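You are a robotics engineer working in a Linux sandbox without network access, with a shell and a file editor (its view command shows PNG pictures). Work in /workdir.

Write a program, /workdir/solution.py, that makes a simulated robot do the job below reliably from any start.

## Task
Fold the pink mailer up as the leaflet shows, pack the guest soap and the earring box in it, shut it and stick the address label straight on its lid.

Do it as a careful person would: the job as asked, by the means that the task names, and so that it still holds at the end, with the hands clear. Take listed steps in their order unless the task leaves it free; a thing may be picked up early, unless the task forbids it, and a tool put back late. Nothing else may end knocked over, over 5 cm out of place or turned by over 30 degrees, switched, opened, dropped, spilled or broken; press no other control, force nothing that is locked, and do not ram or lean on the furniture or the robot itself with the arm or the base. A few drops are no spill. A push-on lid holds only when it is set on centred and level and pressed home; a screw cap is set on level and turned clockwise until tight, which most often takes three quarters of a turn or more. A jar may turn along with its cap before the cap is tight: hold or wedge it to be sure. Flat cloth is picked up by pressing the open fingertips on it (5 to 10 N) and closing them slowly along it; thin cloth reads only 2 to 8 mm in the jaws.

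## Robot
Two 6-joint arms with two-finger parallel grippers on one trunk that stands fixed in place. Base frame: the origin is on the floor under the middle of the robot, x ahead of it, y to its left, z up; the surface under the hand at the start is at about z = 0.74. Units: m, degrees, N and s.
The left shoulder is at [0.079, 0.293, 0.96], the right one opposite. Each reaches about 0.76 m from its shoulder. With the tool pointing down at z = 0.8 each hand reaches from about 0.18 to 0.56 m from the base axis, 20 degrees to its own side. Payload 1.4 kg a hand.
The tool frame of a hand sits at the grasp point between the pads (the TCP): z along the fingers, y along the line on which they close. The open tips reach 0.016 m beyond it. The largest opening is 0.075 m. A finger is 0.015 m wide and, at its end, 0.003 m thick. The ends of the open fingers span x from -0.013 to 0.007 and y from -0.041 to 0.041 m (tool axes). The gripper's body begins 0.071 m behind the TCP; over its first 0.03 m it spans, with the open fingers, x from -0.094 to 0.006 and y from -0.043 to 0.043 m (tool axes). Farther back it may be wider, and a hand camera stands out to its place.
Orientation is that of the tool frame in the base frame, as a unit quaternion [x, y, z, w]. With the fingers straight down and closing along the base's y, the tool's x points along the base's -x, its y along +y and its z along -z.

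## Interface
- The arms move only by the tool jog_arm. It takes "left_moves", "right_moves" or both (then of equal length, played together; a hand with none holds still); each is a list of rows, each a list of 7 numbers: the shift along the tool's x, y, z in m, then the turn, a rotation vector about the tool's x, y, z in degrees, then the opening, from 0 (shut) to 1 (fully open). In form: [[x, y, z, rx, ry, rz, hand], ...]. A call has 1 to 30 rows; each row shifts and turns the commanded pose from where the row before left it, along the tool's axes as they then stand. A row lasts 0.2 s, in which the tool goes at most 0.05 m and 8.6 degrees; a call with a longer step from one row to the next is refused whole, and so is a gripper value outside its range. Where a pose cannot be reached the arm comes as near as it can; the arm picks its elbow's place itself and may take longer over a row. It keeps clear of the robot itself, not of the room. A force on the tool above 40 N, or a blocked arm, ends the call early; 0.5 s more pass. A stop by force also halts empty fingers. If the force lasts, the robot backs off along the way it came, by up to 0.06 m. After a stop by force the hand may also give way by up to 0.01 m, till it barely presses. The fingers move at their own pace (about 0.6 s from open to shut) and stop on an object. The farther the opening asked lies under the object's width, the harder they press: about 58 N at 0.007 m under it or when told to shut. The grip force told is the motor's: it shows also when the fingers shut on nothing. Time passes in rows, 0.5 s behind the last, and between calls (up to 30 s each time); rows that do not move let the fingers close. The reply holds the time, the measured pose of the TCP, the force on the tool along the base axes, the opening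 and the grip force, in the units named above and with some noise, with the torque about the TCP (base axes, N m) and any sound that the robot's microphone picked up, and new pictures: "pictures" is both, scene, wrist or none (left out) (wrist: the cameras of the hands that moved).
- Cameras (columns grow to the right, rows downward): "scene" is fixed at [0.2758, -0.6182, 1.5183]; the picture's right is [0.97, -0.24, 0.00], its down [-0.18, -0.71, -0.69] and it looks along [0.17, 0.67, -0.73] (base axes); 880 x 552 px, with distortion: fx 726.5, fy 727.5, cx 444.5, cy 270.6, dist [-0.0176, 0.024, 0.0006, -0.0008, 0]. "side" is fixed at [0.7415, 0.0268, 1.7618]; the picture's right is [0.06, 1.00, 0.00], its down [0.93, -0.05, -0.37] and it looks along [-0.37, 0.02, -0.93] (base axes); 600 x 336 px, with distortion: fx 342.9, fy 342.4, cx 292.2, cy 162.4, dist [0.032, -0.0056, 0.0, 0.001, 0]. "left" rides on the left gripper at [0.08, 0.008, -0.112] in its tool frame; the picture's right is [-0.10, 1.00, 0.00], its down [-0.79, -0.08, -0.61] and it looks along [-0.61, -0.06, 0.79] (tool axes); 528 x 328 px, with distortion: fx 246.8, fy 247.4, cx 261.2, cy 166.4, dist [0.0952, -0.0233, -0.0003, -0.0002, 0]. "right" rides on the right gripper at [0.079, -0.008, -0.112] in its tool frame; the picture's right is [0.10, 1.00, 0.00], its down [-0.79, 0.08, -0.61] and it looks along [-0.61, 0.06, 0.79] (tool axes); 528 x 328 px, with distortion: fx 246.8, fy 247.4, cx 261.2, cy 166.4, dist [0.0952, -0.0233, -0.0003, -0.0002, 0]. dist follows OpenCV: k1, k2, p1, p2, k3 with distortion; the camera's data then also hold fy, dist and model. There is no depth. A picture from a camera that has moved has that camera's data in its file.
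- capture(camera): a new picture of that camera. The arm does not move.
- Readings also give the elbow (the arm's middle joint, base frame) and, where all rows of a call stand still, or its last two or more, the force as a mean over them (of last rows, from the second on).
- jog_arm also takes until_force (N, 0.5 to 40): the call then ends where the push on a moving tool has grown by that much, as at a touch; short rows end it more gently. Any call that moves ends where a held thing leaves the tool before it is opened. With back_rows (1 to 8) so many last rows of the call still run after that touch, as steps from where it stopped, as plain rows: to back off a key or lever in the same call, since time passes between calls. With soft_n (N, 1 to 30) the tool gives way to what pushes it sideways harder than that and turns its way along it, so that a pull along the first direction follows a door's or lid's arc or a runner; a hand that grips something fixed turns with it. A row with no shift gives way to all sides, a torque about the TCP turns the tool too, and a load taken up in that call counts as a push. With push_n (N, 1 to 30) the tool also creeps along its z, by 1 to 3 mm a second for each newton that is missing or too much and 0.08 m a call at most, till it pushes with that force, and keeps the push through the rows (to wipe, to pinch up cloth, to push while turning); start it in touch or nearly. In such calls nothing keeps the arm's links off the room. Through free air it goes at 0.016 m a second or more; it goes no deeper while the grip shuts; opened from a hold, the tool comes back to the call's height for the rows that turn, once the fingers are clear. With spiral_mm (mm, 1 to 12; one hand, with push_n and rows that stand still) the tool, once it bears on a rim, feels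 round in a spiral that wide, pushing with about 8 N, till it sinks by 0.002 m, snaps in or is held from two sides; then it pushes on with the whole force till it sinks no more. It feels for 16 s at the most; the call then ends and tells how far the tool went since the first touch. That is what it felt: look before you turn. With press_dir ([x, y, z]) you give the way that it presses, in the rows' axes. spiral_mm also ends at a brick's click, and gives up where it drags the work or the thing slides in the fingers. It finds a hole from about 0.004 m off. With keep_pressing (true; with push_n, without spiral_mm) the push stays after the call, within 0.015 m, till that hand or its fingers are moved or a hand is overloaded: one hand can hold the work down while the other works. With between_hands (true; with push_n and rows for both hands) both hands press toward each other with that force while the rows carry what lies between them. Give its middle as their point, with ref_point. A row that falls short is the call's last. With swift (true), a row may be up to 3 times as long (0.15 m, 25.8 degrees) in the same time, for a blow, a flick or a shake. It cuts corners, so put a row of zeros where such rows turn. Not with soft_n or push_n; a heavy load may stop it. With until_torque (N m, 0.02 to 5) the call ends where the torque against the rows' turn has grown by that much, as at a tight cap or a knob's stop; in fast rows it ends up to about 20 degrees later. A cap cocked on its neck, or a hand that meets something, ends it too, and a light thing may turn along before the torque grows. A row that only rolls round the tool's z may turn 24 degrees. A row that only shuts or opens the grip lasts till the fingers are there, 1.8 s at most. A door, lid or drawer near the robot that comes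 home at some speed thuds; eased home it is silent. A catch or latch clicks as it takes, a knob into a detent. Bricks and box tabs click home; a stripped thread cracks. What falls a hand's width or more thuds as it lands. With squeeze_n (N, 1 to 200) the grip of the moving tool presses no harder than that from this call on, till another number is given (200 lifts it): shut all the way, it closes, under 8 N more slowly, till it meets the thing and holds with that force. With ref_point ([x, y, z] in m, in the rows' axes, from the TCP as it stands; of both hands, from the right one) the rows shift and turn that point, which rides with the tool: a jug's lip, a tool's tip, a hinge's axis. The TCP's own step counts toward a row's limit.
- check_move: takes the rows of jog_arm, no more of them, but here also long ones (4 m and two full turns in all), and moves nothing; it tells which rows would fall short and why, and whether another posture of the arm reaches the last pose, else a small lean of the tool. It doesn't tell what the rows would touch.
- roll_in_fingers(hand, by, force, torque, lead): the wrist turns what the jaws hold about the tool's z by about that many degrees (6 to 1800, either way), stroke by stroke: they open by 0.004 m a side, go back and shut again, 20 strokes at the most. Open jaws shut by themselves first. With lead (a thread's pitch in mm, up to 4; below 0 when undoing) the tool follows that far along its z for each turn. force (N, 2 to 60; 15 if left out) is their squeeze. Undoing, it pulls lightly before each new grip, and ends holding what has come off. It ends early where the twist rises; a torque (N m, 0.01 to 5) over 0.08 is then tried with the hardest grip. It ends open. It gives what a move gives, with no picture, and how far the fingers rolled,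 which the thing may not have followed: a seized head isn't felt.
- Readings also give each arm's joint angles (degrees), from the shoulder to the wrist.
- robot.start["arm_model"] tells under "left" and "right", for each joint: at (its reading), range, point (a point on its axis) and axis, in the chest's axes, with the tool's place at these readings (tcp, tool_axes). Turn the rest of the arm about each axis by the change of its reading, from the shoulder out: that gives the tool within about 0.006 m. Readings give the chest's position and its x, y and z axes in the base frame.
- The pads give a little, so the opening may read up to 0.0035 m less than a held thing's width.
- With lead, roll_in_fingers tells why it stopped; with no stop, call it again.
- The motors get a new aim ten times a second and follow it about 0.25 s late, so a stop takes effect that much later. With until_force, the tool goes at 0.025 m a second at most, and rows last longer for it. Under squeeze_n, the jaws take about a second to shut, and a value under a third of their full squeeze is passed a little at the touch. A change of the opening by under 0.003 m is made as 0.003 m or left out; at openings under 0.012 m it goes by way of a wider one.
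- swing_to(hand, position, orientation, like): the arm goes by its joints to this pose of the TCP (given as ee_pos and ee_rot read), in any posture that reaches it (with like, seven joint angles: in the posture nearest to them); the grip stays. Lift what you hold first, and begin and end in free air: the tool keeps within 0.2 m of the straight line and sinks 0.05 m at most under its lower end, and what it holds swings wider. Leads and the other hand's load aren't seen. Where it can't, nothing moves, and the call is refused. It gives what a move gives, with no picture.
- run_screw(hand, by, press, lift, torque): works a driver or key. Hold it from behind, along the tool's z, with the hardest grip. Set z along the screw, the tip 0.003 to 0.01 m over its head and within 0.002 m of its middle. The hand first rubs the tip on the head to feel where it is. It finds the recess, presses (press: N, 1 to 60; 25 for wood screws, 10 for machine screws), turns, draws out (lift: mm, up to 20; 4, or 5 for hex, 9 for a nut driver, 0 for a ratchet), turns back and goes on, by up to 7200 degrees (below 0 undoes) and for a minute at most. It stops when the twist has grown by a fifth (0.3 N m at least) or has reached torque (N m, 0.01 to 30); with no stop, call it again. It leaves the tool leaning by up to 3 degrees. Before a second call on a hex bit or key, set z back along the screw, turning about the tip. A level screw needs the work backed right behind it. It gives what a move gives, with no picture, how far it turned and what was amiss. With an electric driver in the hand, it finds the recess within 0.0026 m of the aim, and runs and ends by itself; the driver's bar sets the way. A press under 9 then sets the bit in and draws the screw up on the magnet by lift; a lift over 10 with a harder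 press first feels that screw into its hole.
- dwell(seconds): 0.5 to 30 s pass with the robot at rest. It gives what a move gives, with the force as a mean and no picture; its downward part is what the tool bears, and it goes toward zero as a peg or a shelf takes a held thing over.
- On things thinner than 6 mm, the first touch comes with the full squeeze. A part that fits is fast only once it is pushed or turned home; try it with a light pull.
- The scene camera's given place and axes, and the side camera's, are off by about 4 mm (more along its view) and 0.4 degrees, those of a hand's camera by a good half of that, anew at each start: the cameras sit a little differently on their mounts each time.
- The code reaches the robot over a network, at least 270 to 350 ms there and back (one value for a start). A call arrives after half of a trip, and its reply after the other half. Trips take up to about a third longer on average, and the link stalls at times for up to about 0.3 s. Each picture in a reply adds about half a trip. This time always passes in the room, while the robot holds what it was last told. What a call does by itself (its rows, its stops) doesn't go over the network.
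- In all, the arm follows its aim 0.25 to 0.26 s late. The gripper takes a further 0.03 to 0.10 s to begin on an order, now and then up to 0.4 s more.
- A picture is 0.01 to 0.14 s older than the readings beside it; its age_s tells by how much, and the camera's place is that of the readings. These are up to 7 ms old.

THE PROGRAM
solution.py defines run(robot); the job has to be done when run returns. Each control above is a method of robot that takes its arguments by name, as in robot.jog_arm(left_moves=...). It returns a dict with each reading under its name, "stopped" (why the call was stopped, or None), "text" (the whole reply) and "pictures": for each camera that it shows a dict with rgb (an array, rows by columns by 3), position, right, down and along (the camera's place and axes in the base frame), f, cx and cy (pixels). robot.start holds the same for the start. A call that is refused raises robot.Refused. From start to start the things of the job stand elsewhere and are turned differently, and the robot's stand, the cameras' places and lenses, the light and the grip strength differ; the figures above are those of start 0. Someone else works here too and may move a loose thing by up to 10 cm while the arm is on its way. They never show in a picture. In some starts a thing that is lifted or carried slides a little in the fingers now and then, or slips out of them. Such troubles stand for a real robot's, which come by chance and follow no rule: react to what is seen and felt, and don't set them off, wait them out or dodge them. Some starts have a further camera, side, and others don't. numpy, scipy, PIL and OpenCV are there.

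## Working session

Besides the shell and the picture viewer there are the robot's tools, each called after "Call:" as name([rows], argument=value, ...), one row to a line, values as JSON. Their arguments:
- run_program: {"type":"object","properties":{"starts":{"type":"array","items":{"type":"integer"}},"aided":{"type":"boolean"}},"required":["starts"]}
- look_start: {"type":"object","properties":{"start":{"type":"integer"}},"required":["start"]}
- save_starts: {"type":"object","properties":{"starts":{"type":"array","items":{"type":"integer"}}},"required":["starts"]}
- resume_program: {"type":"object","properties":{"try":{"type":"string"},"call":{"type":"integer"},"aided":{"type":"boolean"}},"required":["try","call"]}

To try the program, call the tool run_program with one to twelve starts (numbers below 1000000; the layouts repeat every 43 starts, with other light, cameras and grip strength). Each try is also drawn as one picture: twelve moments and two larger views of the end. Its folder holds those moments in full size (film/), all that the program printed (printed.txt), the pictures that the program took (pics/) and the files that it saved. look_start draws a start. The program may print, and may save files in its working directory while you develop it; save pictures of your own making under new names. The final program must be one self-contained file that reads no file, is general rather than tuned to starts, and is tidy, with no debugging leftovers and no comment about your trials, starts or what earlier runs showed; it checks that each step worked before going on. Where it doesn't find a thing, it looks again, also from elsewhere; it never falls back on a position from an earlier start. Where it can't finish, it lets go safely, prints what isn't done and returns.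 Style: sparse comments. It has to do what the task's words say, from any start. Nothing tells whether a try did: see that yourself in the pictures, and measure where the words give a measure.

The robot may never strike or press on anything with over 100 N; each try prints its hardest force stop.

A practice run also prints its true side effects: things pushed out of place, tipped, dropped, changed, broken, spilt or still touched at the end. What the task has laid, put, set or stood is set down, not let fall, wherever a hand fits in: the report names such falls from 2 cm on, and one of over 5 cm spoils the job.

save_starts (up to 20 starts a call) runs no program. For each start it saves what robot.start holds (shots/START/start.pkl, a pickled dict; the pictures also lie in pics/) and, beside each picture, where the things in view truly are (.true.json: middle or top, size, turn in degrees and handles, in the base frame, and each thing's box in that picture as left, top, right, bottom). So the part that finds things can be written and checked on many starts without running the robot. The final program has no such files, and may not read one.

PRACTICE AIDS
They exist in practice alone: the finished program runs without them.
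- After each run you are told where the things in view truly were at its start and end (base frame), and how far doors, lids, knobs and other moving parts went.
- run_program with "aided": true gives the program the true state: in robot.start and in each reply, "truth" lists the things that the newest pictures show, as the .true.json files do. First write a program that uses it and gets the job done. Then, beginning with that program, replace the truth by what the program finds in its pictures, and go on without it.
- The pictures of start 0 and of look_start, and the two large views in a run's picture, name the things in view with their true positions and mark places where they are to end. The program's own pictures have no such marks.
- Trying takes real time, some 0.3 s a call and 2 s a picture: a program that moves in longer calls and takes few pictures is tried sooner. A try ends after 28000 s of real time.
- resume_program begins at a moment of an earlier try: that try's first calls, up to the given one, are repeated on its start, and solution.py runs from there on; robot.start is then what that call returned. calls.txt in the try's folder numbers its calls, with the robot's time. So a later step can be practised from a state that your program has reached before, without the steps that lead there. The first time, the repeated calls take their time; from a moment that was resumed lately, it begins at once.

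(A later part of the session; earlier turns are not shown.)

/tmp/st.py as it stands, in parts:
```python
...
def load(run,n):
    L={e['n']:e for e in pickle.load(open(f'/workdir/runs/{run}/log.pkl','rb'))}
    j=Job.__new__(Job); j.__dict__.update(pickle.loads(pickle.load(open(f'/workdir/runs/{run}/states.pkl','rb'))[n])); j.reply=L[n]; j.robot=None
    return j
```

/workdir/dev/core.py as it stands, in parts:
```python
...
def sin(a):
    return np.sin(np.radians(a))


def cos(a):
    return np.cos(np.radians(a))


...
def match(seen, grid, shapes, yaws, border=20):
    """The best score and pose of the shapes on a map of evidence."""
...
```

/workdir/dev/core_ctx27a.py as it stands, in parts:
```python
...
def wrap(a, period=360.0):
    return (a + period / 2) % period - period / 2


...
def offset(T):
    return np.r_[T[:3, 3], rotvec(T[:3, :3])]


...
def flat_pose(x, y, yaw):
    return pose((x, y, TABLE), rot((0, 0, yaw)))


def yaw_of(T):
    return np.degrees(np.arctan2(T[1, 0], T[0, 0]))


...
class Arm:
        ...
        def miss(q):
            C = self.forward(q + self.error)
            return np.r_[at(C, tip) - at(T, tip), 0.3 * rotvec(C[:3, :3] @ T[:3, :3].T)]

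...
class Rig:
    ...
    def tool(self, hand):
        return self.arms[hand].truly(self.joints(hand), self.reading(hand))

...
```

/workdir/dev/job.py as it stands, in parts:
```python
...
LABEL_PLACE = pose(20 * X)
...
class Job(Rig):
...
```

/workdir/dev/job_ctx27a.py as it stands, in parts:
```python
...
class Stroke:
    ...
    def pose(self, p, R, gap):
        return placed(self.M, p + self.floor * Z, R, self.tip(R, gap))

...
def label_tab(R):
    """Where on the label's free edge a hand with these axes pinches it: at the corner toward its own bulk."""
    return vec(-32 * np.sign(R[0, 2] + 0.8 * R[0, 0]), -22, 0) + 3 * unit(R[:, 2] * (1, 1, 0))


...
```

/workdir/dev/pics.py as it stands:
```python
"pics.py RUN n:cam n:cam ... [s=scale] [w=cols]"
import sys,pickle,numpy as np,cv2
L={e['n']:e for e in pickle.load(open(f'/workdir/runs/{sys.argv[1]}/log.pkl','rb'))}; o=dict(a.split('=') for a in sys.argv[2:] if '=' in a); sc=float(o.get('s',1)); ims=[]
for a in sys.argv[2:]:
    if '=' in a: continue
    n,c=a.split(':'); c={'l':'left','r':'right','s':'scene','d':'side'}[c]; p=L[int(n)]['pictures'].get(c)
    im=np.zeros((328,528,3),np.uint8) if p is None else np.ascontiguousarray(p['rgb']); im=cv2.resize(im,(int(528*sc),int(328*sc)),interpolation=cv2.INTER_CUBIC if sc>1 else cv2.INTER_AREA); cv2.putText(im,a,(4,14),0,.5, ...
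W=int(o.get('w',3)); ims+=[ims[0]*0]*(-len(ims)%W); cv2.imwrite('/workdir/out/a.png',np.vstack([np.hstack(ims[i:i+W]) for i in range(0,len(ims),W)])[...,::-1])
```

```bash
cd /workdir; python3 dev/show.py 069_start356 200-248 | sed -E 's/ soap\([^)]*\)//' | cut -c1-200; python3 dev/pics.py 069_start356 205:l 206:l 207:r 208:l 210:l 212:r 238:l 241:l 247:r
```

```text
== 069_start356

200 626s pin_wall:806 r[82 -30 64] F[0 -1 14] w0 M(-9,6,1) 
201 631s watch:251 l[27 35 144] F[1 3 5] w56 M(-9,6,1) L=5 T=115
203 636s locate:236 l[27 35 144] F[1 1 4] w56 r[82 -29 64] F[1 1 14] w0 M(-9,6,1)  | see 0.58 0.8s [-1 -3  0]
206 640s shut_lid:853 l[30 20 121] F[2 6 1] w56 r[88 -34 63] F[8 1 23] w0 M(-3,2,1) RFE=91 RI=85 RT=94 T=107
207 646s shut_lid:859 l[28 -9 93] F[0 3 3] w52 r[86 -34 63] F[6 1 22] w0 M(-7,-3,3) box(26,-10,11,-85,t0) L=38 T=111
208 652s shut_lid:864 l[27 -4 85] F[-10 -4 28] w64 r[86 -33 63] F[6 -1 21] w0 M(-7,-4,4) box(25,-10,11,-84,t0) L=22 T=98
209 661s shut_lid:865 l[27 -3 85] F[-10 -5 27] w63 r[86 -33 63] F[6 -1 21] w0 M(-7,-4,4) 
210 665s shut_lid:867 l[-3 -52 164] F[0 1 -3] w62 M(-30,-64,4,t3) box(-1,-79,13,-85,t3) STOP row 12 (left hand): the held thing left the tool; the commanded L=3 RFE=89 T=66
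211 666s shut_lid:867 l[-6 -55 178] F[1 -2 -2] w62 M(-30,-64,4) box(-1,-79,11,-85,t0) 
212 668s shut_lid:868 r[97 -24 87] F[-2 3 -2] w0 M(-30,-64,4) 
213 672s retreat:301 l[-168 -92 198] F[0 4 0] w0 M(-30,-64,4) 
214 674s settle:866 l[-168 -92 198] F[-1 3 0] w0 r[188 -50 198] F[-2 2 1] w0 M(-30,-64,4) 
215 675s settle:866 l[-168 -92 198] F[0 3 0] w0 r[187 -49 197] F[1 -4 -2] w0 M(-30,-64,4) 
218 680s locate:236 l[-168 -92 197] F[1 2 0] w0 r[187 -49 197] F[1 -2 -1] w0 M(-30,-64,4)  | seeF 1.00 1.4s [ 0 -2  1] RT:81/94
221 685s slide:1085 l[-95 -18 50] F[-7 -6 7] w0 r[104 -20 49] F[12 -4 11] w0 M(2,3,0) box(31,-14,11,-89,t0) RFE=91
222 687s slide:1099 l[-97 -15 50] F[-8 -5 4] w0 r[102 -15 49] F[3 0 5] w0 M(-1,6,1) box(29,-11,11,-88,t0) 
223 689s watch:251 l[-94 -12 51] F[-8 -4 1] w0 r[105 -13 49] F[8 -4 1] w0 M(2,9,0) box(31,-9,11,-89,t0)  | see 0.81 0.0s [ 0 -3  0] RT:81/94 RI:99/85
224 691s slide:1099 l[-93 -12 51] F[-8 -4 0] w0 r[105 -12 49] F[7 -2 0] w0 M(2,9,1) box(32,-9,11,-89,t0) 
225 693s watch:251 l[-94 -12 51] F[-8 -4 1] w0 r[104 -13 48] F[8 -4 1] w0 M(1,9,0) box(32,-10,11,-89,t0)  | see 0.82 0.0s [ 0 -3  0] RT:81/94 RI:99/85
226 695s slide:1109 l[-112 -17 49] F[1 3 -2] w0 r[116 -19 48] F[-1 1 -2] w0 M(-1,4,1) box(29,-13,11,-89,t0) RFE=89
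227 698s retreat:301 M(-1,4,1)  | seeF 0.90 0.0s [ 0 -3  0] RT:81/94 RI:99/85
228 703s watch:251 l[-174 -89 197] F[0 -3 -2] w0 r[89 -26 76] F[2 -2 1] w0 M(-4,3,1)  | see 0.97 0.0s [-1 -1  0] RT:81/94 RI:99/85
229 705s pin_wall:805 r[84 -27 64] F[4 -1 10] w0 M(-5,2,1) box(26,-15,11,-89,t0) 
230 707s pin_wall:806 r[85 -28 63] F[3 0 16] w0 M(-5,2,1) box(25,-16,11,-89,t0) 
231 711s watch:251 l[31 33 143] F[0 2 5] w56 M(-5,2,1) L=7 T=115
233 716s locate:236 l[31 33 143] F[0 1 4] w56 r[85 -27 63] F[3 0 16] w0 M(-5,2,1)  | see 0.42 1.0s [ 2 -2  0] RT:81/94 RI:99/85
236 720s shut_lid:853 l[31 7 118] F[1 3 3] w56 r[86 -29 63] F[1 -1 14] w0 M(-5,2,1) L=30
237 726s shut_lid:859 l[32 -22 82] F[-1 -1 3] w45 r[85 -28 63] F[0 2 15] w0 M(-5,3,0) L=64
238 732s shut_lid:864 l[35 -28 73] F[-1 0 11] w62 r[84 -28 63] F[1 1 15] w0 M(-5,5,-1) box(25,-13,11,-90,t0) L=81 T=97
239 741s shut_lid:865 l[35 -28 73] F[-1 1 11] w62 r[84 -28 63] F[1 1 14] w0 M(-5,5,-1) 
240 744s shut_lid:867 l[-6 -58 179] F[1 1 -2] w62 M(-5,5,-1) 
241 746s shut_lid:868 r[104 -23 83] F[-2 3 -3] w0 M(-5,5,-1) 
242 751s retreat:301 l[-169 -90 198] F[-1 -1 -2] w0 M(-5,5,-1)  | seeF 0.88 0.4s [ 1 -2  1] RT:81/94 RI:99/85
243 754s press_lid:874 l[-49 -32 99] F[-1 -1 2] w0 r[47 -33 98] F[0 0 2] w0 M(-5,2,0) 
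244 756s press_lid:878 l[-49 -31 77] F[-8 -2 25] w0 r[51 -31 74] F[10 -1 29] w0 M(-5,2,0) T=90
245 759s press_lid:879 l[-51 -32 77] F[-3 -1 18] w0 r[52 -31 76] F[5 -2 24] w0 M(-5,2,0) 
246 780s press_lid:880 l[-51 -32 77] F[-2 0 17] w0 r[52 -31 76] F[4 -2 24] w0 M(-5,2,0) 
247 782s press_lid:883 l[-48 -31 130] F[0 0 -2] w0 r[49 -31 126] F[-1 0 -3] w0 M(-5,2,0) L=83 T=95
248 785s retreat:301 l[-166 -93 199] F[0 4 1] w0 M(-5,2,0)  | seeF 0.90 0.4s [ 4 -1  0] RT:81/94 RI:99/85
## shut 785s [412.5   1.4] -98
```

View /workdir/out/a.png

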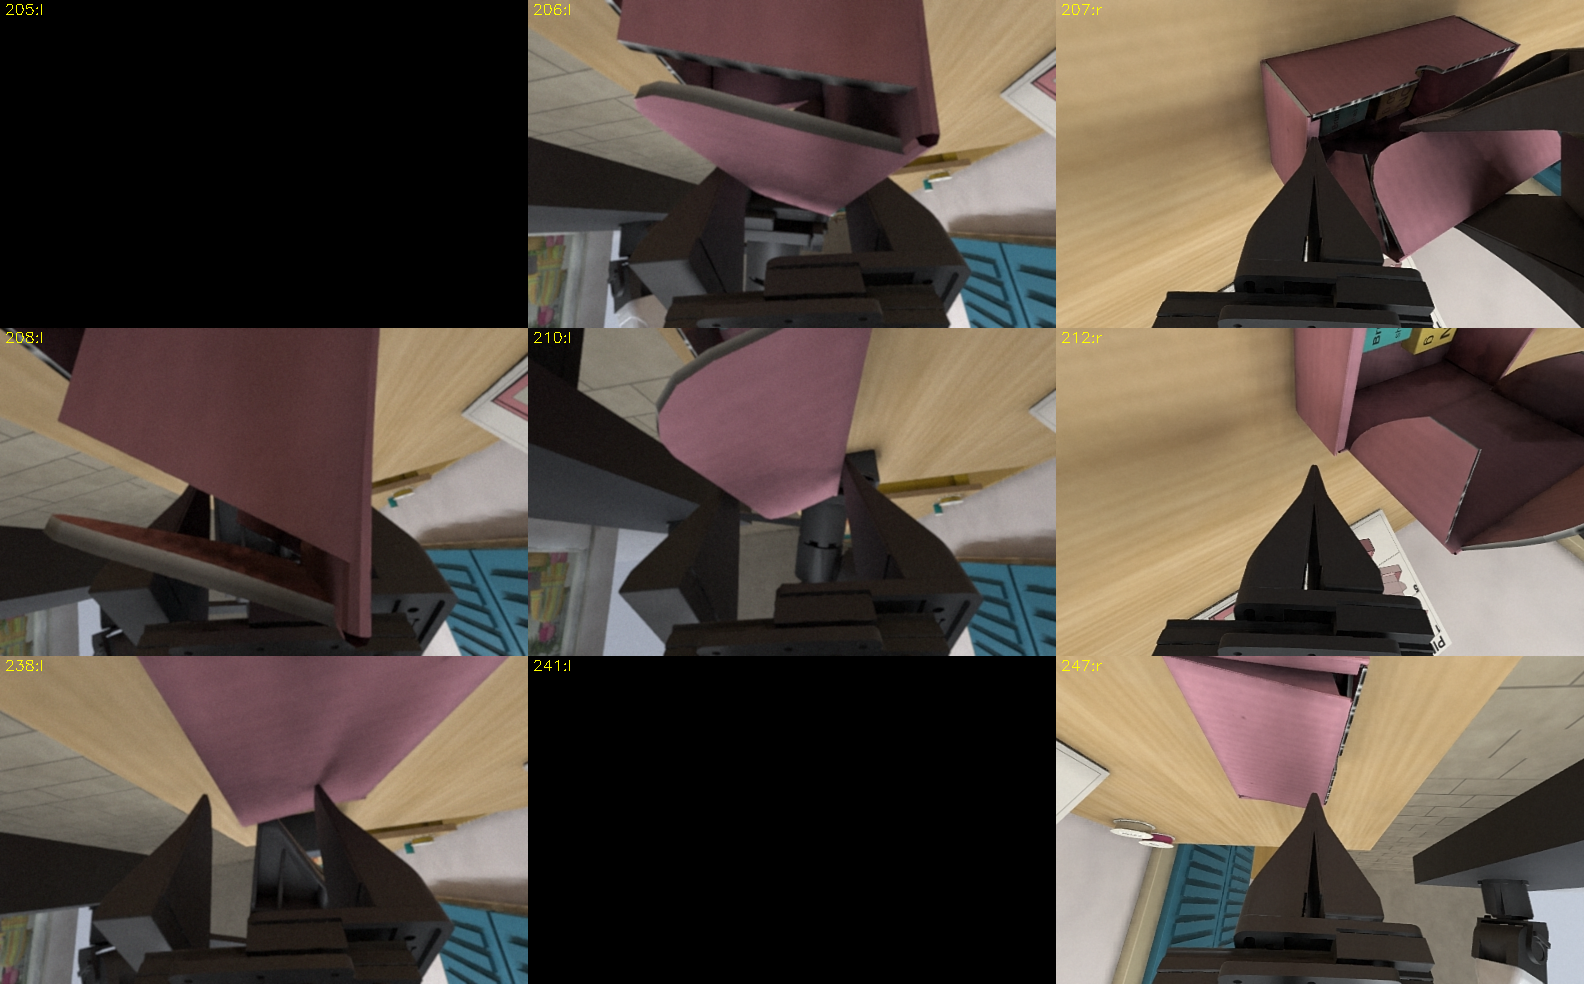

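```bash
cd /workdir; cat > /tmp/drift.py <<'E'
import sys,glob,re,numpy as np
for d in sorted(sum([glob.glob(f'/workdir/runs/{a}*') for a in sys.argv[1:]],[])):
    cur={}; out=[]; last=None; prev=None; press=''
    def rel():
        M=cur.get('M'); r=[]
        for n in('soap','box'):
            if n in cur and M:
                x,y=cur[n][0]-M[0],cur[n][1]-M[1]; a=np.radians(M[2]); Y=-np.sin(a)*x+np.cos(a)*y; X=np.cos(a)*x+np.sin(a)*y
                r.append(f'{Y:.0f}' if abs(X)<80 and abs(Y)<50 else '-')
        return '/'.join(r)
    for l in open(d+'/log.txt'):
        m=re.match(r'(\d+) \d+s (\w+):',l)
        if not m: continue
        st=m[2]
        new={n:[float(v) for v in a.split(',') if v[0]!='t'] for n,a in re.findall(r' (M|soap|box)\(([^)]*)\)',l)}
        if 'M' in new and ('soap' in new or 'box' in new):
            r={}
            M=new['M']; a=np.radians(M[2])
            for n in('soap','box'):
                if n in new:
                    x,y=new[n][0]-M[0],new[n][1]-M[1]; Y=-np.sin(a)*x+np.cos(a)*y; X=np.cos(a)*x+np.sin(a)*y
                    if abs(X)<80 and abs(Y)<50 and new[n][2]<16: cur[n]=Y
        if st in('put','fold_tuck','fold_wing','shut_lid','press_lid','smooth_label','shift_back'):
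            if st!=prev and prev: out.append(f"{prev[:7]}:{last}")
            prev=st
        if st=='press_lid' and ':880' in l or st=='press_lid' and len(re.findall(r'F\[',l))==2 and 'F[' in l and not press:
            z=[float(a.split()[2]) for a in re.findall(r'[lr]\[([^\]]*)\] F',l)]
            if max(z)<85: press=str(np.round(z))
        if prev==st or st in('retreat','locate','look','watch','leave'): last='/'.join(f'{cur[n]:.0f}' if n in cur else '-' for n in('soap','box'))
    print(d[-12:],' '.join(o for o in out if '-/-' not in o),last,press)
E
python3 /tmp/drift.py 066 069; sed -n 733,872p dev/core.py
```

```text
066_start259 put:-1/-2 fold_tu:-1/-2 fold_wi:-1/-0 shut_li:-2/-1 press_l:4/5 6/5 [65. 69.]
066_start260 put:5/3 fold_tu:4/1 fold_wi:3/0 shut_li:-0/-0 press_l:-5/-4 -3/-4 [65. 66.]
066_start261 put:-6/-9 fold_tu:-8/-11 fold_wi:-8/-11 shut_li:-11/-12 press_l:-11/-12 -11/-12 [65. 64.]
066_start266 put:-19/-17 fold_tu:-19/-17 fold_wi:-20/-17 shut_li:-22/-18 press_l:-19/-14 -19/-14 [66. 64.]
066_start267 put:-2/-2 fold_tu:-3/-3 fold_wi:-4/-5 shut_li:-7/-7 press_l:2/3 1/3 [64. 65.]
066_start268 put:8/4 fold_tu:5/1 fold_wi:3/2 shut_li:3/1 press_l:-5/-7 -5/-7 [65. 65.]
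066_start272 put:-4/-6 fold_tu:-7/-8 fold_wi:-11/-10 shut_li:-11/-10 press_l:-13/-13 -13/-13 [69. 67.]
066_start274 put:-2/3 fold_tu:-2/3 fold_wi:-4/3 shut_li:-5/1 press_l:4/10 4/10 [65. 69.]
066_start276 put:-4/2 fold_tu:-10/-6 fold_wi:-12/-7 shut_li:-5/-6 press_l:-6/-7 -6/-8 [68. 64.]
066_start281 put:5/7 fold_tu:5/7 fold_wi:3/5 shut_li:1/5 press_l:-1/4 -1/4 [66. 66.]
066_start288 put:-3/-2 fold_tu:-5/-1 fold_wi:-6/-1 shut_li:-7/-4 press_l:5/10 5/10 [63. 69.]
066_start292 put:0/-1 fold_tu:-3/-4 fold_wi:-3/-4 shut_li:-5/-6 press_l:1/-1 0/-1 [64. 65.]
069_start348 put:5/4 fold_tu:3/3 fold_wi:-2/0 shut_li:-5/-1 press_l:-6/-1 -6/-1 [62. 62.]
069_start349 put:5/1 fold_tu:1/-2 fold_wi:1/-3 shut_li:-1/-3 press_l:1/-3 1/-3 [64. 62.]
069_start350 put:9/8 fold_tu:9/7 fold_wi:7/6 shut_li:5/6 press_l:-2/-1 -2/-1 [63. 62.]
069_start351 put:-2/-6 fold_tu:-5/-10 fold_wi:-8/-12 shut_li:-8/-11 press_l:-7/-12 -9/-12 [63. 62.]
069_start354 put:4/4 fold_tu:-0/-1 fold_wi:-3/-1 shut_li:-3/-1 press_l:-9/-8 -9/-8 [63. 63.]
069_start355 put:11/10 fold_tu:8/7 fold_wi:7/6 shut_li:6/5 press_l:3/2 3/2 [64. 63.]
069_start356 put:-3/4 fold_tu:-12/-8 fold_wi:-12/-10 shut_li:-12/-17 press_l:-15/-21 -14/-19 [77. 76.]
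069_start357 put:19/23 fold_tu:17/22 fold_wi:17/20 shut_li:17/21 press_l:15/20 15/20 [63. 63.]
069_start358 put:-3/-7 fold_tu:-6/-9 fold_wi:-7/-11 shut_li:-9/-11 press_l:-9/-12 -9/-12 [62. 64.]
069_start361 put:-1/1 fold_tu:-4/2 fold_wi:-4/1 shut_li:-5/-0 press_l:5/11 5/11 [63. 62.]
069_start363 put:-2/-2 fold_tu:-6/-5 fold_wi:-6/-6 shut_li:-7/-5 press_l:-9/-7 -9/-7 [62. 61.]
069_start365 put:9/12 fold_tu:7/9 fold_wi:7/7 shut_li:6/10 press_l:-1/2 -1/2 [62. 63.]
def facing(point, body):
    """Tool axes with the fingers along point and the gripper's body, opposite its camera, toward body."""
    z = unit(point)
    x = unit(z * (z @ body) - body)
    return np.c_[x, np.cross(z, x), z]


def leaning(*tilts):
    """The fingers' direction: down, tilted by each (direction, angle)."""
    return unit(sum((np.asarray(d) * sin(a) / cos(a) for d, a in tilts), -Z))


def placed(M, p, R, tip=TIP):
    return M @ pose(np.asarray(p, float) - R @ tip, R)


class Rig:
    def __init__(self, robot):
        self.robot = robot
        self.reply = robot.start
        axes = Rotation.from_matrix(np.array(self.reply["chest axes"]).T).as_matrix()
        chest = pose(1000 * np.array(self.reply["chest position"]), axes)
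        self.arms = {h: Arm(self.reply["arm_model"][h], chest) for h in HANDS}
        self.aim = {h: self.reading(h) for h in HANDS}
        self.gap = {h: OPEN for h in HANDS}
        self.adrift = set()
        self.clicks = 0
        self.tints = {}
        self.floor = dict.fromkeys(HANDS, 0.0)

    def reading(self, hand):
        return pose(1000 * np.array(self.reply[hand + "_ee_pos"]),
                    Rotation.from_quat(self.reply[hand + "_ee_rot"]).as_matrix())

    def joints(self, hand):
        return np.array(self.reply[hand + "_joint angles"], float)[Arm.JOINTS]

    def width(self, hand):
        return 1000 * self.reply[hand + "_width"]

    def tool(self, hand):
        return self.arms[hand].truly(self.joints(hand), self.reading(hand))

    def command(self, hand, T, force=(0, 0, 0), tip=TIP, moment=(0, 0, 0)):
        arm = self.arms[hand]
        q = arm.joints_near(T, self.joints(hand), tip)
        lead = arm.strain(q, force, tip, moment)
        while abs(lead).max() > 0.5 and arm.room(q + lead) < 3:
            lead *= 0.85
        return arm.forward(q + lead)

    def reaches(self, hand, *poses, room=5, margin=3, elbow=0):
        arm = self.arms[hand]
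        try:
            for T in poses:
                q = arm.joints_for(T, margin=margin)
                arm.solve(pose(8 * unit(T[:3, 3] - arm.points[1])) @ T, q)
                if arm.room(q) < room or not elbow < q[2] < 148:
                    return False
        except Unreachable:
            return False
        return True

    def balls(self, hand, T):
        return self.arms[hand].hull(self.arms[hand].joints_near(T, self.arms[hand].guess(T), TIP))

    def apart(self, left, right):
        """The clearance between the arms with their tools at these poses."""
        (a, ra), (b, rb) = self.balls("left", left), self.balls("right", right)
        return (np.linalg.norm(a[:, None] - b, axis=2) - ra[:, None] - rb).min()

    def eased(self, hand, T, most=40):
        """T, with the fingers leaning away from or toward the shoulder as far as is needed to reach it."""
        tip = at(T, TIP)
        outward = unit((tip - self.arms[hand].points[0]) * (1, 1, 0))
        for lean in sorted(range(-most, most + 1, 4), key=lambda a: abs(a - 1)):
            leant = about(tip, np.cross(outward, Z) * lean) @ T
            if self.reaches(hand, leant):
                return leant
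        raise Unreachable("a place is out of reach")

    def plumb(self, hand, T):
        """T, eased so that the tip is under the wrist, where a drag on it neither lifts it nor digs it in."""
        arm, T = self.arms[hand], self.eased(hand, T)
        tip = at(T, TIP)
        link, outward = tip - arm.chain(arm.solve(T))[1][3], unit((tip - arm.points[0]) * (1, 1, 0))
        return self.eased(hand, about(tip, np.cross(Z, outward) * np.degrees(np.arctan2(link @ outward, -link[2]))) @ T)

    def play(self, paths, gaps=None, rest=0, pictures="none", load=None, **options):
        """Runs rows of commanded poses. With a load named, they end where it leaves the fingers."""
        gaps = gaps or {}
        paths = {h: list(paths.get(h) or [self.aim[h]]) for h in HANDS if h in paths or h in gaps}
        count = max(len(p) for p in [*paths.values(), *map(np.atleast_1d, gaps.values())]) + rest
        pad = lambda items: list(items) + [items[-1]] * (count - len(items))
        paths = {h: pad(p) for h, p in paths.items()}
        gaps = {h: pad(np.atleast_1d(gaps.get(h, self.gap[h]))) for h in paths}
        done = 0
        while done < count:
            part, rows = {}, {}
            for h, path in paths.items():
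                part[h] = [self.aim[h]]
                for T in path[done:done + 30]:
                    d = offset(inv(part[h][-1]) @ T)
                    share = min(1, 49 / (np.linalg.norm(d[:3]) + 1e-9), 8.5 / (np.linalg.norm(d[3:]) + 1e-9))
                    part[h].append(part[h][-1] @ nudge(share * d))
                steps = [offset(inv(a) @ b) / (1000, 1000, 1000, 1, 1, 1) for a, b in zip(part[h], part[h][1:])]
                rows[h + "_moves"] = [[*map(float, s), float(np.clip(g / OPEN, 0, 1))]
                                      for s, g in zip(steps, gaps[h][done:])]
            row = min(count - done, 30)
            try:
                self.reply = self.robot.jog_arm(**rows, pictures=pictures if done + row == count else "none", **options)
            except self.robot.Refused as refusal:
                raise Blocked(str(refusal))
            self.clicks += "click" in str(self.reply.get("heard", ""))
            why = self.reply["stopped"] or "".join(str(v) for k, v in self.reply.items() if "out of reach" in k)
            named = re.search(r"row (\d+)", why)
            row = min(row, int(named.group(1))) if named else row
            done += row
            for h in paths:
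                self.gap[h] = gaps[h][done - 1]
                self.aim[h] = self.reading(h) if why else part[h][row]
            if why:
                self.adrift |= set(HANDS)
                if "left the tool" not in why:
                    raise Blocked(why)
                if load:
                    raise Trouble(f"the {load} slipped out of the fingers")

    def settle(self):
        """After a stop the commanded pose is known only roughly; a swing in free air sets it anew."""
        for hand in sorted(self.adrift):
            T = self.aim[hand]
            try:
                self.reply = self.robot.swing_to(
                    hand=hand, position=list(T[:3, 3] / 1000), like=list(self.reply[hand + "_joint angles"]),
                    orientation=list(Rotation.from_matrix(T[:3, :3]).as_quat()))
            except self.robot.Refused:
                continue
            self.adrift.discard(hand)
```

```bash
cd /workdir; cat > /tmp/drift.py <<'E'
import sys,glob,re,pickle,numpy as np
sys.path.insert(0,'/workdir/dev')
for d in sorted(sum([glob.glob(f'/workdir/runs/{a}*') for a in sys.argv[1:]],[])):
    cur={}; out=[]; prev=None; last=''
    for e in pickle.load(open(d+'/log.pkl','rb')):
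        st=e['tag'].split(':')[0]; T={t['name']:t for t in e.get('truth') or []}
        if st in('put','fold_tuck','fold_wing','shut_lid','press_lid','smooth_label','shift_back'):
            if st!=prev and prev: out.append(f"{prev[:7]}:{last}")
            prev=st
        M=T.get('pink mailer')
        if M:
            a=np.radians(M['yaw'])
            for n in('guest soap','earring box'):
                if n in T:
                    x,y,z=1000*(np.array(T[n]['centre'])-M['centre']); Y=-np.sin(a)*x+np.cos(a)*y; X=np.cos(a)*x+np.sin(a)*y
                    if abs(X)<80 and abs(Y)<50 and z<16: cur[n]=Y
        if prev==st or st in('retreat','locate','look','watch','leave'): last='/'.join(f'{cur[n]:.0f}' if n in cur else '-' for n in('guest soap','earring box'))
    print(d[-12:],' '.join(o for o in out if '-/-' not in o),last,flush=True)
E
python3 /tmp/drift.py 066 069
```

```text
066_start259 put:5/-0 fold_tu:4/0 fold_wi:4/1 shut_li:3/1 press_l:3/0 4/1
066_start260 put:6/4 fold_tu:5/4 fold_wi:4/1 shut_li:0/0 press_l:-0/0 1/0
066_start261 put:2/0 fold_tu:2/-1 fold_wi:1/-2 shut_li:-2/-3 press_l:-2/-3 -2/-3
066_start266 put:-1/1 fold_tu:-1/1 fold_wi:-2/1 shut_li:-5/-1 press_l:-5/0 -5/0
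066_start267 put:9/9 fold_tu:9/8 fold_wi:7/7 shut_li:5/5 press_l:5/6 4/6
066_start268 put:3/1 fold_tu:2/0 fold_wi:-0/-1 shut_li:-0/-1 press_l:-1/-2 -1/-1
066_start272 put:1/1 fold_tu:-2/-2 fold_wi:-5/-3 shut_li:-5/-4 press_l:-6/-4 -6/-4
066_start274 put:3/5 fold_tu:3/5 fold_wi:1/4 shut_li:-0/3 press_l:1/4 1/4
066_start276 put:-6/1 fold_tu:-12/-7 fold_wi:-14/-8 shut_li:-8/-7 press_l:-8/-7 -8/-8
066_start281 put:2/3 fold_tu:1/3 fold_wi:0/1 shut_li:-1/1 press_l:-3/1 -3/1
066_start288 put:6/7 fold_tu:4/6 fold_wi:4/5 shut_li:3/4 press_l:2/5 2/5
066_start292 put:7/5 fold_tu:5/2 fold_wi:5/2 shut_li:3/1 press_l:3/0 2/0
069_start348 put:1/-0 fold_tu:-1/-2 fold_wi:-6/-5 shut_li:-10/-5 press_l:-8/-5 -8/-5
069_start349 put:4/0 fold_tu:2/-2 fold_wi:1/-3 shut_li:-1/-3 press_l:1/-2 1/-2
069_start350 put:5/6 fold_tu:4/4 fold_wi:3/3 shut_li:1/3 press_l:1/2 1/2
069_start351 put:0/-1 fold_tu:-2/-5 fold_wi:-5/-7 shut_li:-6/-6 press_l:-5/-6 -6/-6
069_start354 put:1/4 fold_tu:-4/-2 fold_wi:-5/-2 shut_li:-6/-2 press_l:-5/-2 -5/-2
069_start355 put:1/-0 fold_tu:-1/-3 fold_wi:-3/-4 shut_li:-4/-5 press_l:-5/-4 -5/-4
069_start356 put:-5/4 fold_tu:-13/-8 fold_wi:-13/-9 shut_li:-12/-18 press_l:-13/-18 -13/-16
069_start357 put:6/7 fold_tu:5/7 fold_wi:3/4 shut_li:3/5 press_l:3/5 3/5
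069_start358 put:1/-0 fold_tu:-1/-2 fold_wi:-2/-4 shut_li:-4/-4 press_l:-2/-4 -2/-4
069_start361 put:2/2 fold_tu:0/2 fold_wi:-1/1 shut_li:-2/0 press_l:-1/3 -1/3
069_start363 put:2/2 fold_tu:-0/0 fold_wi:-1/-1 shut_li:-1/0 press_l:-3/-1 -3/-1
069_start365 put:6/10 fold_tu:4/6 fold_wi:4/6 shut_li:4/7 press_l:4/8 4/8
```

```bash
cd /workdir; cat > /tmp/lab.py <<'E'
import sys,glob,re,pickle,numpy as np
sys.path.insert(0,'/workdir/dev')
from first import *
for d in sorted(sum([glob.glob(f'/workdir/runs/{a}*') for a in sys.argv[1:]],[])):
    S=pickle.load(open(d+'/states.pkl','rb')); out=[]; M=None; head=''; seen=set()
    L=pickle.load(open(d+'/log.pkl','rb'))
    first=next((e['n'] for e in L if e['tag'].startswith('lay_label')),None)
    if first is None: continue
    for e in L:
        T={t['name']:t for t in e.get('truth') or []}; M=T.get('pink mailer',M)
        if e['n']<=first or not e['tag'].startswith(('lay_label','watch','smooth')) or 'address label' not in T or 'right_moves' not in e['kw'] and not e['tag'].startswith('smooth'): continue
        P=lambda t:pose(1000*np.array(t['centre']),rot(Z*t['yaw']))
        D=inv(P(M))@P(T['address label']); j=Job.__new__(Job); j.__dict__.update(pickle.loads(S[e['n']])); j.reply=e
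        s=f"({D[0,3]-20:.0f},{D[1,3]:.0f},{wrap(yaw_of(D),180):.0f})"
        if j.label_axes is not None:
            R=j.label_axes; tip=at(inv(j.M@LABEL_PLACE)@j.tool('right'),TIP); miss=tip-label_tab(R)-(4,2,0)
            dm=offset(inv(j.M)@j.bias@flat_pose(*P(M)[:2,3],M['yaw'])) if hasattr(j,'bias') else np.zeros(6)
            head=f"z{np.round(R[:,2],1)} x{R[0,0]:.0f}"; s+=f"tip{miss[0]:.0f},{miss[1]:.0f}"
        out.append(s)
    print(d[-3:],head,f'Merr{dm[0]:.0f},{dm[1]:.0f}',' '.join(out[:5]+out[-1:]),flush=True)
E
python3 /tmp/lab.py 066 069; grep -h -A3 "shut_lid:853" runs/06[69]_*/log.txt | grep -E "shut_lid:(859|86[0-2])" | sed -E 's/ r\[.*//' | cut -c1-80 | head -14
```

```text
259 z[ 0.3  0.9 -0.4] x1 Merr4,0 (1,-6,-4)tip6,-2 (0,-2,-1)tip5,-2 (-0,1,0)tip5,-1 (-1,-0,0) (-1,-0,0) (-0,1,0)
260 z[-0.3  0.9 -0.4] x-1 Merr2,1 (-0,-1,4)tip-6,-2 (-0,0,2)tip-5,-3 (-1,2,0)tip-5,-3 (1,2,0) (1,1,0) (1,1,0)
261 z[ 0.   0.9 -0.4] x1 Merr0,5 (2,-9,-4)tip1,-2 (3,-8,-3)tip1,-2 (3,-5,-1)tip1,-2 (3,-7,-1) (3,-7,-1) (3,-7,-1)
266 z[ 0.7  0.7 -0.3] x1 Merr4,3 (-1,-4,-3)tip1,-4 (0,-3,-2)tip3,-3 (0,-6,-4)tip3,-2 (-1,-3,-3) (-0,-12,-3) (1,-12,-3)
267 z[ 0.   0.9 -0.4] x-1 Merr1,-0 (0,-4,3)tip-1,-0 (-1,-1,1)tip-2,-1 (-1,1,0)tip-1,-2 (-0,1,-1) (0,-0,-1) (0,-0,0)
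268 z[ 0.   0.9 -0.4] x-1 Merr1,-1 (1,-7,4)tip-2,-2 (1,-3,1)tip-3,-2 (1,-1,0)tip-2,-2 (2,-2,0) (2,-3,0) (3,-2,0)
272 z[-0.3  0.9 -0.4] x-1 Merr1,1 (2,-0,4)tip-6,-3 (1,-0,2)tip-7,-3 (0,2,0)tip-7,-3 (0,2,1) (1,1,0) (1,1,0)
274 z[-0.3  0.9 -0.4] x-1 Merr0,-2 (226,-391,-59)tip-6,1 (226,-391,-59)tip-5,-1 (226,-391,-59)tip-4,-0 (226,-391,-59) (226,-391,-59) (226,-391,-59)
276 z[ 0.3  0.9 -0.4] x1 Merr-3,-1 (-2,3,-1)tip2,-0 (1,9,1)tip2,-1 (2,10,2)tip2,-2 (2,10,2) (2,9,2) (2,9,2)
281 z[-0.3  0.9 -0.4] x-1 Merr3,2 (-3,-4,4)tip-7,-1 (-3,-2,1)tip-6,-3 (-3,1,0)tip-6,-2 (-4,-0,0) (-2,-2,0) (-2,-2,0)
288 z[ 0.   0.9 -0.4] x-1 Merr2,-2 (3,-2,4)tip0,-3 (2,1,2)tip-0,-3 (1,3,0)tip-1,-4 (2,2,0) (2,2,0) (2,2,0)
292 z[-0.5  0.8 -0.3] x-1 Merr2,2 (253,-229,-47)tip-4,-2 (253,-229,-47)tip-5,-4 (253,-229,-47)tip-5,-4 (253,-229,-47) (253,-229,-47) (1,3,-1)
348 z[ 0.   0.9 -0.4] x1 Merr-1,4 (3,-3,-2)tip-1,0 (5,-2,0)tip-2,-0 (5,0,1)tip-1,-1 (5,-0,0) (5,-1,0) (5,-1,0)
349 z[ 0.   0.9 -0.4] x1 Merr1,1 (-1,-4,-3)tip-3,1 (-1,-1,0)tip-1,0 (0,1,1)tip-0,-0 (0,1,1) (0,1,0) (0,1,0)
350 z[-0.3  0.9 -0.4] x-1 Merr2,1 (-2,-6,4)tip-8,-2 (-2,-4,1)tip-7,-2 (-3,-3,0)tip-8,-2 (-3,-3,0) (-2,-4,0) (-2,-4,0)
351 z[ 0.   0.9 -0.5] x1 Merr1,3 (7,-10,-4)tip1,-1 (5,-7,-2)tip2,-1 (5,-4,0)tip1,-1 (6,-5,0) (5,-5,0) (5,-6,0)
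354 z[ 0.   0.9 -0.4] x-1 Merr0,0 (-4,-4,4)tip-4,-1 (-3,-1,1)tip-3,-2 (-2,2,0)tip-2,-1 (-1,1,0) (-1,0,0) (-1,0,0)
355 z[ 0.   0.9 -0.4] x-1 Merr0,0 (6,3,4)tip2,-1 (7,9,2)tip1,-0 (6,10,1)tip1,-1 (5,9,0) (5,9,0) (5,9,0)
356 z[-0.5  0.8 -0.3] x-1 Merr2,1 (3,-5,4)tip-5,-3 (2,-0,1)tip-5,-4 (2,0,1)tip-5,-2 (1,0,1) (2,-2,0) (2,-1,0)
357 z[ 0.   0.9 -0.4] x1 Merr-0,1 (5,-13,-2)tip-0,1 (5,-12,-2)tip-1,0 (6,-10,2)tip-0,-0 (6,-11,-1) (6,-12,0) (6,-12,0)
358 z[-0.3  0.9 -0.4] x-1 Merr3,1 (-3,-4,5)tip-5,-4 (-4,-5,2)tip-5,-4 (-4,-2,1)tip-4,-4 (-4,-4,1) (-3,-4,0) (-3,-4,0)
361 z[ 0.3  0.9 -0.4] x1 Merr5,1 (2,-7,-3)tip1,-2 (0,-2,-1)tip2,-2 (1,1,1)tip3,-1 (1,0,1) (0,-1,1) (0,-1,1)
363 z[ 0.   0.9 -0.4] x-1 Merr-0,-0 (0,-3,4)tip-0,-1 (0,-1,2)tip-2,-2 (1,3,0)tip-1,-1 (1,2,0) (2,0,0) (3,1,0)
365 z[ 0.   0.9 -0.4] x-1 Merr-1,-1 (4,-7,4)tip2,-2 (5,-5,2)tip0,-2 (5,-2,0)tip-0,-2 (4,-3,0) (6,-2,0) (6,-2,0)
191 585s shut_lid:859 l[ 31.7 -23.8  78.2] F[-3 -3  5] w37.5
183 565s shut_lid:859 l[ 33.5 -23.4  82. ] F[-2 -4  4] w45.8
211 631s shut_lid:859 l[ 31.7 -26.6  76.2] F[-2 -1  6] w38.5
231 702s shut_lid:859 l[ 32.7 -25.2  80.7] F[-1 -3  6] w43.5
202 634s shut_lid:859 l[ 31.8 -23.9  79.6] F[-2 -3  6] w47.6
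201 611s shut_lid:859 l[ 30.6 -24.2  81.1] F[-1 -2  4] w41.5
207 646s shut_lid:859 l[28.4 -9.1 92.9] F[0 3 3] w52.4
237 726s shut_lid:859 l[ 31.9 -21.8  81.7] F[-1 -1  3] w44.9
211 626s shut_lid:859 l[ 35.9 -24.1  81.7] F[-1 -1  6] w42.2
204 640s shut_lid:859 l[ 32.8 -21.8  79.3] F[-2 -2  5] w47.1
214 665s shut_lid:859 l[ 31.2 -23.4  79.9] F[-1 -1  4] w47.3
216 683s shut_lid:859 l[ 31.9 -25.   80.5] F[0 0 3] w43.5
236 715s shut_lid:859 l[ 29.8 -25.3  81.1] F[-1 -2  4] w41.3
```

```bash
cd /workdir; for r in runs/069_* runs/066_start2{61,66,76,59,60}; do echo "$r $(grep 'find label' $r/log.txt | sed 's/   find label//' | tr '\n' ' ' | cut -c1-120)"; done; python3 dev/show.py 069_start357 'take_label|lay_label' | sed -E 's/ (soap|box)\([^)]*\)//g' | cut -c1-150; python3 dev/show.py 069_start355 'take_label' | sed -E 's/ (soap|box)\([^)]*\)//g' | cut -c1-150
```

```text
runs/069_start348  0.78 [ 6 -3  0]  0.83 [ 1 -2  0]  0.87 [ 4 -2 -1]  0.85 [ 5 -3 -2]  0.85 [ 5 -3 -2] 
runs/069_start349  0.65 [ 6 -4  2]  0.86 [ 4 -3  1]  0.91 [ 5 -3  1]  0.88 [ 4 -2  1]  0.85 [ 1 -2  1]  0.85 [ 1 -2  1] 
runs/069_start350  0.87 [2 6 1]  0.88 [2 2 0]  0.87 [2 2 0]  0.83 [ 0 -4 -1]  0.83 [ 0 -4 -1] 
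runs/069_start351  0.84 [-9 10  1]  0.81 [0 4 1]  0.86 [0 4 1]  0.78 [ 5 -1  4]  0.78 [ 5 -1  4] 
runs/069_start354  0.75 [5 2 1]  0.87 [2 0 1]  0.88 [2 0 1]  0.81 [-1  0  0]  0.81 [-1  0  0] 
runs/069_start355  0.68 [ 5 -5  2]  0.84 [0 4 2]  0.76 [ 1 -9 -2]  0.75 [-3 -8  0]  0.75 [-3 -8  0] 
runs/069_start356  0.86 [-6  7  1]  0.86 [ 1 -1  0]  0.91 [ 3 -2  0]  0.73 [-3 -2  1]  0.73 [-3 -2  1] 
runs/069_start357  0.65 [1 3 0]  0.43 [ 20 -30   0]  0.58 [-27  30  -1]  0.44 [ 3 -1 -2]  0.78 [ 6 -9  0]  0.88 [-2 11  0]  0.82 [ 1 -3 -2
runs/069_start358  0.72 [ 3 -2  1]  0.86 [ 2 -3  1]  0.88 [ 3 -3  1]  0.86 [-2  0  0]  0.86 [-2  0  0] 
runs/069_start361  0.76 [ 20 -10  -3]  0.86 [ 1  1 -1]  0.86 [1 1 0]  0.84 [ 2 -5 -1]  0.84 [ 2 -5 -1] 
runs/069_start363  0.69 [ 1 -4  0]  0.88 [ 1 -3  0]  0.89 [ 2 -4  0]  0.81 [-3 -5 -1]  0.81 [-3 -5 -1] 
runs/069_start365  0.71 [-403 -316  -13]  0.80 [ -5 -10   0]  0.87 [ 4 -1  0]  0.82 [-2 -2 -1]  0.82 [-2 -2 -1] 
runs/066_start261  0.87 [1 6 1]  0.88 [4 1 0]  0.88 [-1 -2  3]  0.88 [-1 -2  3] 
runs/066_start266  0.87 [-9 15  1]  0.89 [3 3 1]  0.85 [ 0 -1  0]  0.85 [ 0 -1  0] 
runs/066_start276  0.84 [-25   9   0]  0.89 [8 3 0]  0.88 [7 3 0]  0.92 [1 1 1]  0.92 [1 1 1]  0.93 [1 1 1]  0.93 [1 1 1] 
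runs/066_start259  0.89 [14 -9 -3]  0.89 [ 4 -5  0]  0.84 [ 2 -3 -2]  0.84 [ 2 -3 -2] 
runs/066_start260  0.86 [ 1 -6  0]  0.89 [ 0 -7  0]  0.86 [-1 -5  0]  0.86 [-1 -5  0] 
== 069_start357

228 702s take_label:1361 l[-286 -113 170] F[-2 3 1] w75 r[280 92 144] F[1 -8 0] w0 M(9,-12,-1) B=91 F=89 L=92 LBE=91 LFE=90 LI=98 LT=81 LW=90 LWg=102 
229 708s take_label:1372 r[233 82 78] F[0 -1 4] w24 M(9,-12,-1) T=88
230 710s take_label:1373 r[249 109 80] F[0 -3 2] w24 M(9,-12,-1) 
231 712s take_label:1376 r[248 111 79] F[1 -4 3] w20 M(9,-12,-1) 
232 714s take_label:1378 r[247 111 79] F[0 -4 2] w0 M(9,-12,-1) label(282,105,78,-24,t0) feeder(303,150,37,-24,t0) 
233 716s take_label:1379 r[248 111 86] F[0 2 -2] w0 M(9,-12,-1) label(284,104,83,-24,t1) 
234 719s take_label:1381 r[244 119 108] F[1 0 -3] w0 M(9,-12,-1) label(277,115,94,-22,t21) 
235 721s take_label:1384 r[246 113 132] F[2 -1 -2] w0 M(9,-12,-1) label(282,107,121,-25,t17) 
236 725s lay_label:1400 l[-235 -82 196] F[-1 0 0] w0 M(9,-12,-1) label(282,107,122,-25,t17) 
239 731s lay_label:1404 r[-9 -17 92] F[-1 0 2] w0 M(8,-13,-1) label(25,-11,80,-2,t24) 
240 733s lay_label:1405 r[-8 -17 77] F[3 -2 2] w0 M(8,-13,-1) label(26,-9,72,2,t23) 
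241 736s lay_label:1409 l[54 21 108] F[0 -1 2] w0 M(8,-13,-1) label(25,-8,73,2,t23) 
242 739s lay_label:1410 l[51 19 68] F[-3 -7 9] w0 M(8,-13,-1) label(26,-9,71,-1,t23) 
243 740s lay_label:1411 r[-9 -17 78] F[2 0 -1] w8 M(8,-13,-1) label(26,-10,70,-1,t15) 
244 743s lay_label:1413 r[-10 -48 75] F[-4 3 -2] w8 M(8,-13,-1) label(26,-11,65,0,t6) 
245 745s lay_label:1415 l[53 23 86] F[0 1 -2] w0 M(8,-13,-1) label(26,-11,62,0,t3) 
246 748s lay_label:1416 l[-285 -115 169] F[-1 3 0] w75 M(8,-13,-1) 
247 750s lay_label:1417 r[-10 -60 106] F[0 1 -2] w8 M(8,-13,-1) 
== 069_start355

222 696s take_label:1361 l[-188 280 174] F[-2 0 0] w74 r[320 -289 138] F[9 2 0] w0 M(-7,-3,-1) B=91 F=89 L=91 LBE=90 LFE=90 LI=97 LT=82 LW=90 LWg=102 
223 701s take_label:1372 r[269 -344 72] F[-1 -1 3] w24 M(-7,-3,-1) 
224 703s take_label:1373 r[301 -332 80] F[-2 -1 4] w24 M(-7,-3,-1) 
225 705s take_label:1376 r[301 -332 76] F[-2 -1 3] w20 M(-7,-3,-1) 
226 707s take_label:1378 r[301 -332 78] F[-6 -2 3] w0 M(-7,-3,-1) label(317,-292,77,-71,t0) 
227 710s take_label:1379 r[301 -330 85] F[-5 -2 -1] w0 M(-7,-3,-1) label(317,-291,82,-71,t0) 
228 712s take_label:1381 r[312 -331 120] F[0 1 -3] w0 M(-7,-3,-1) label(331,-298,100,-73,t29) 
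229 715s take_label:1384 r[304 -333 129] F[-1 1 -3] w0 M(-7,-3,-1) label(317,-294,115,-69,t23) 
```

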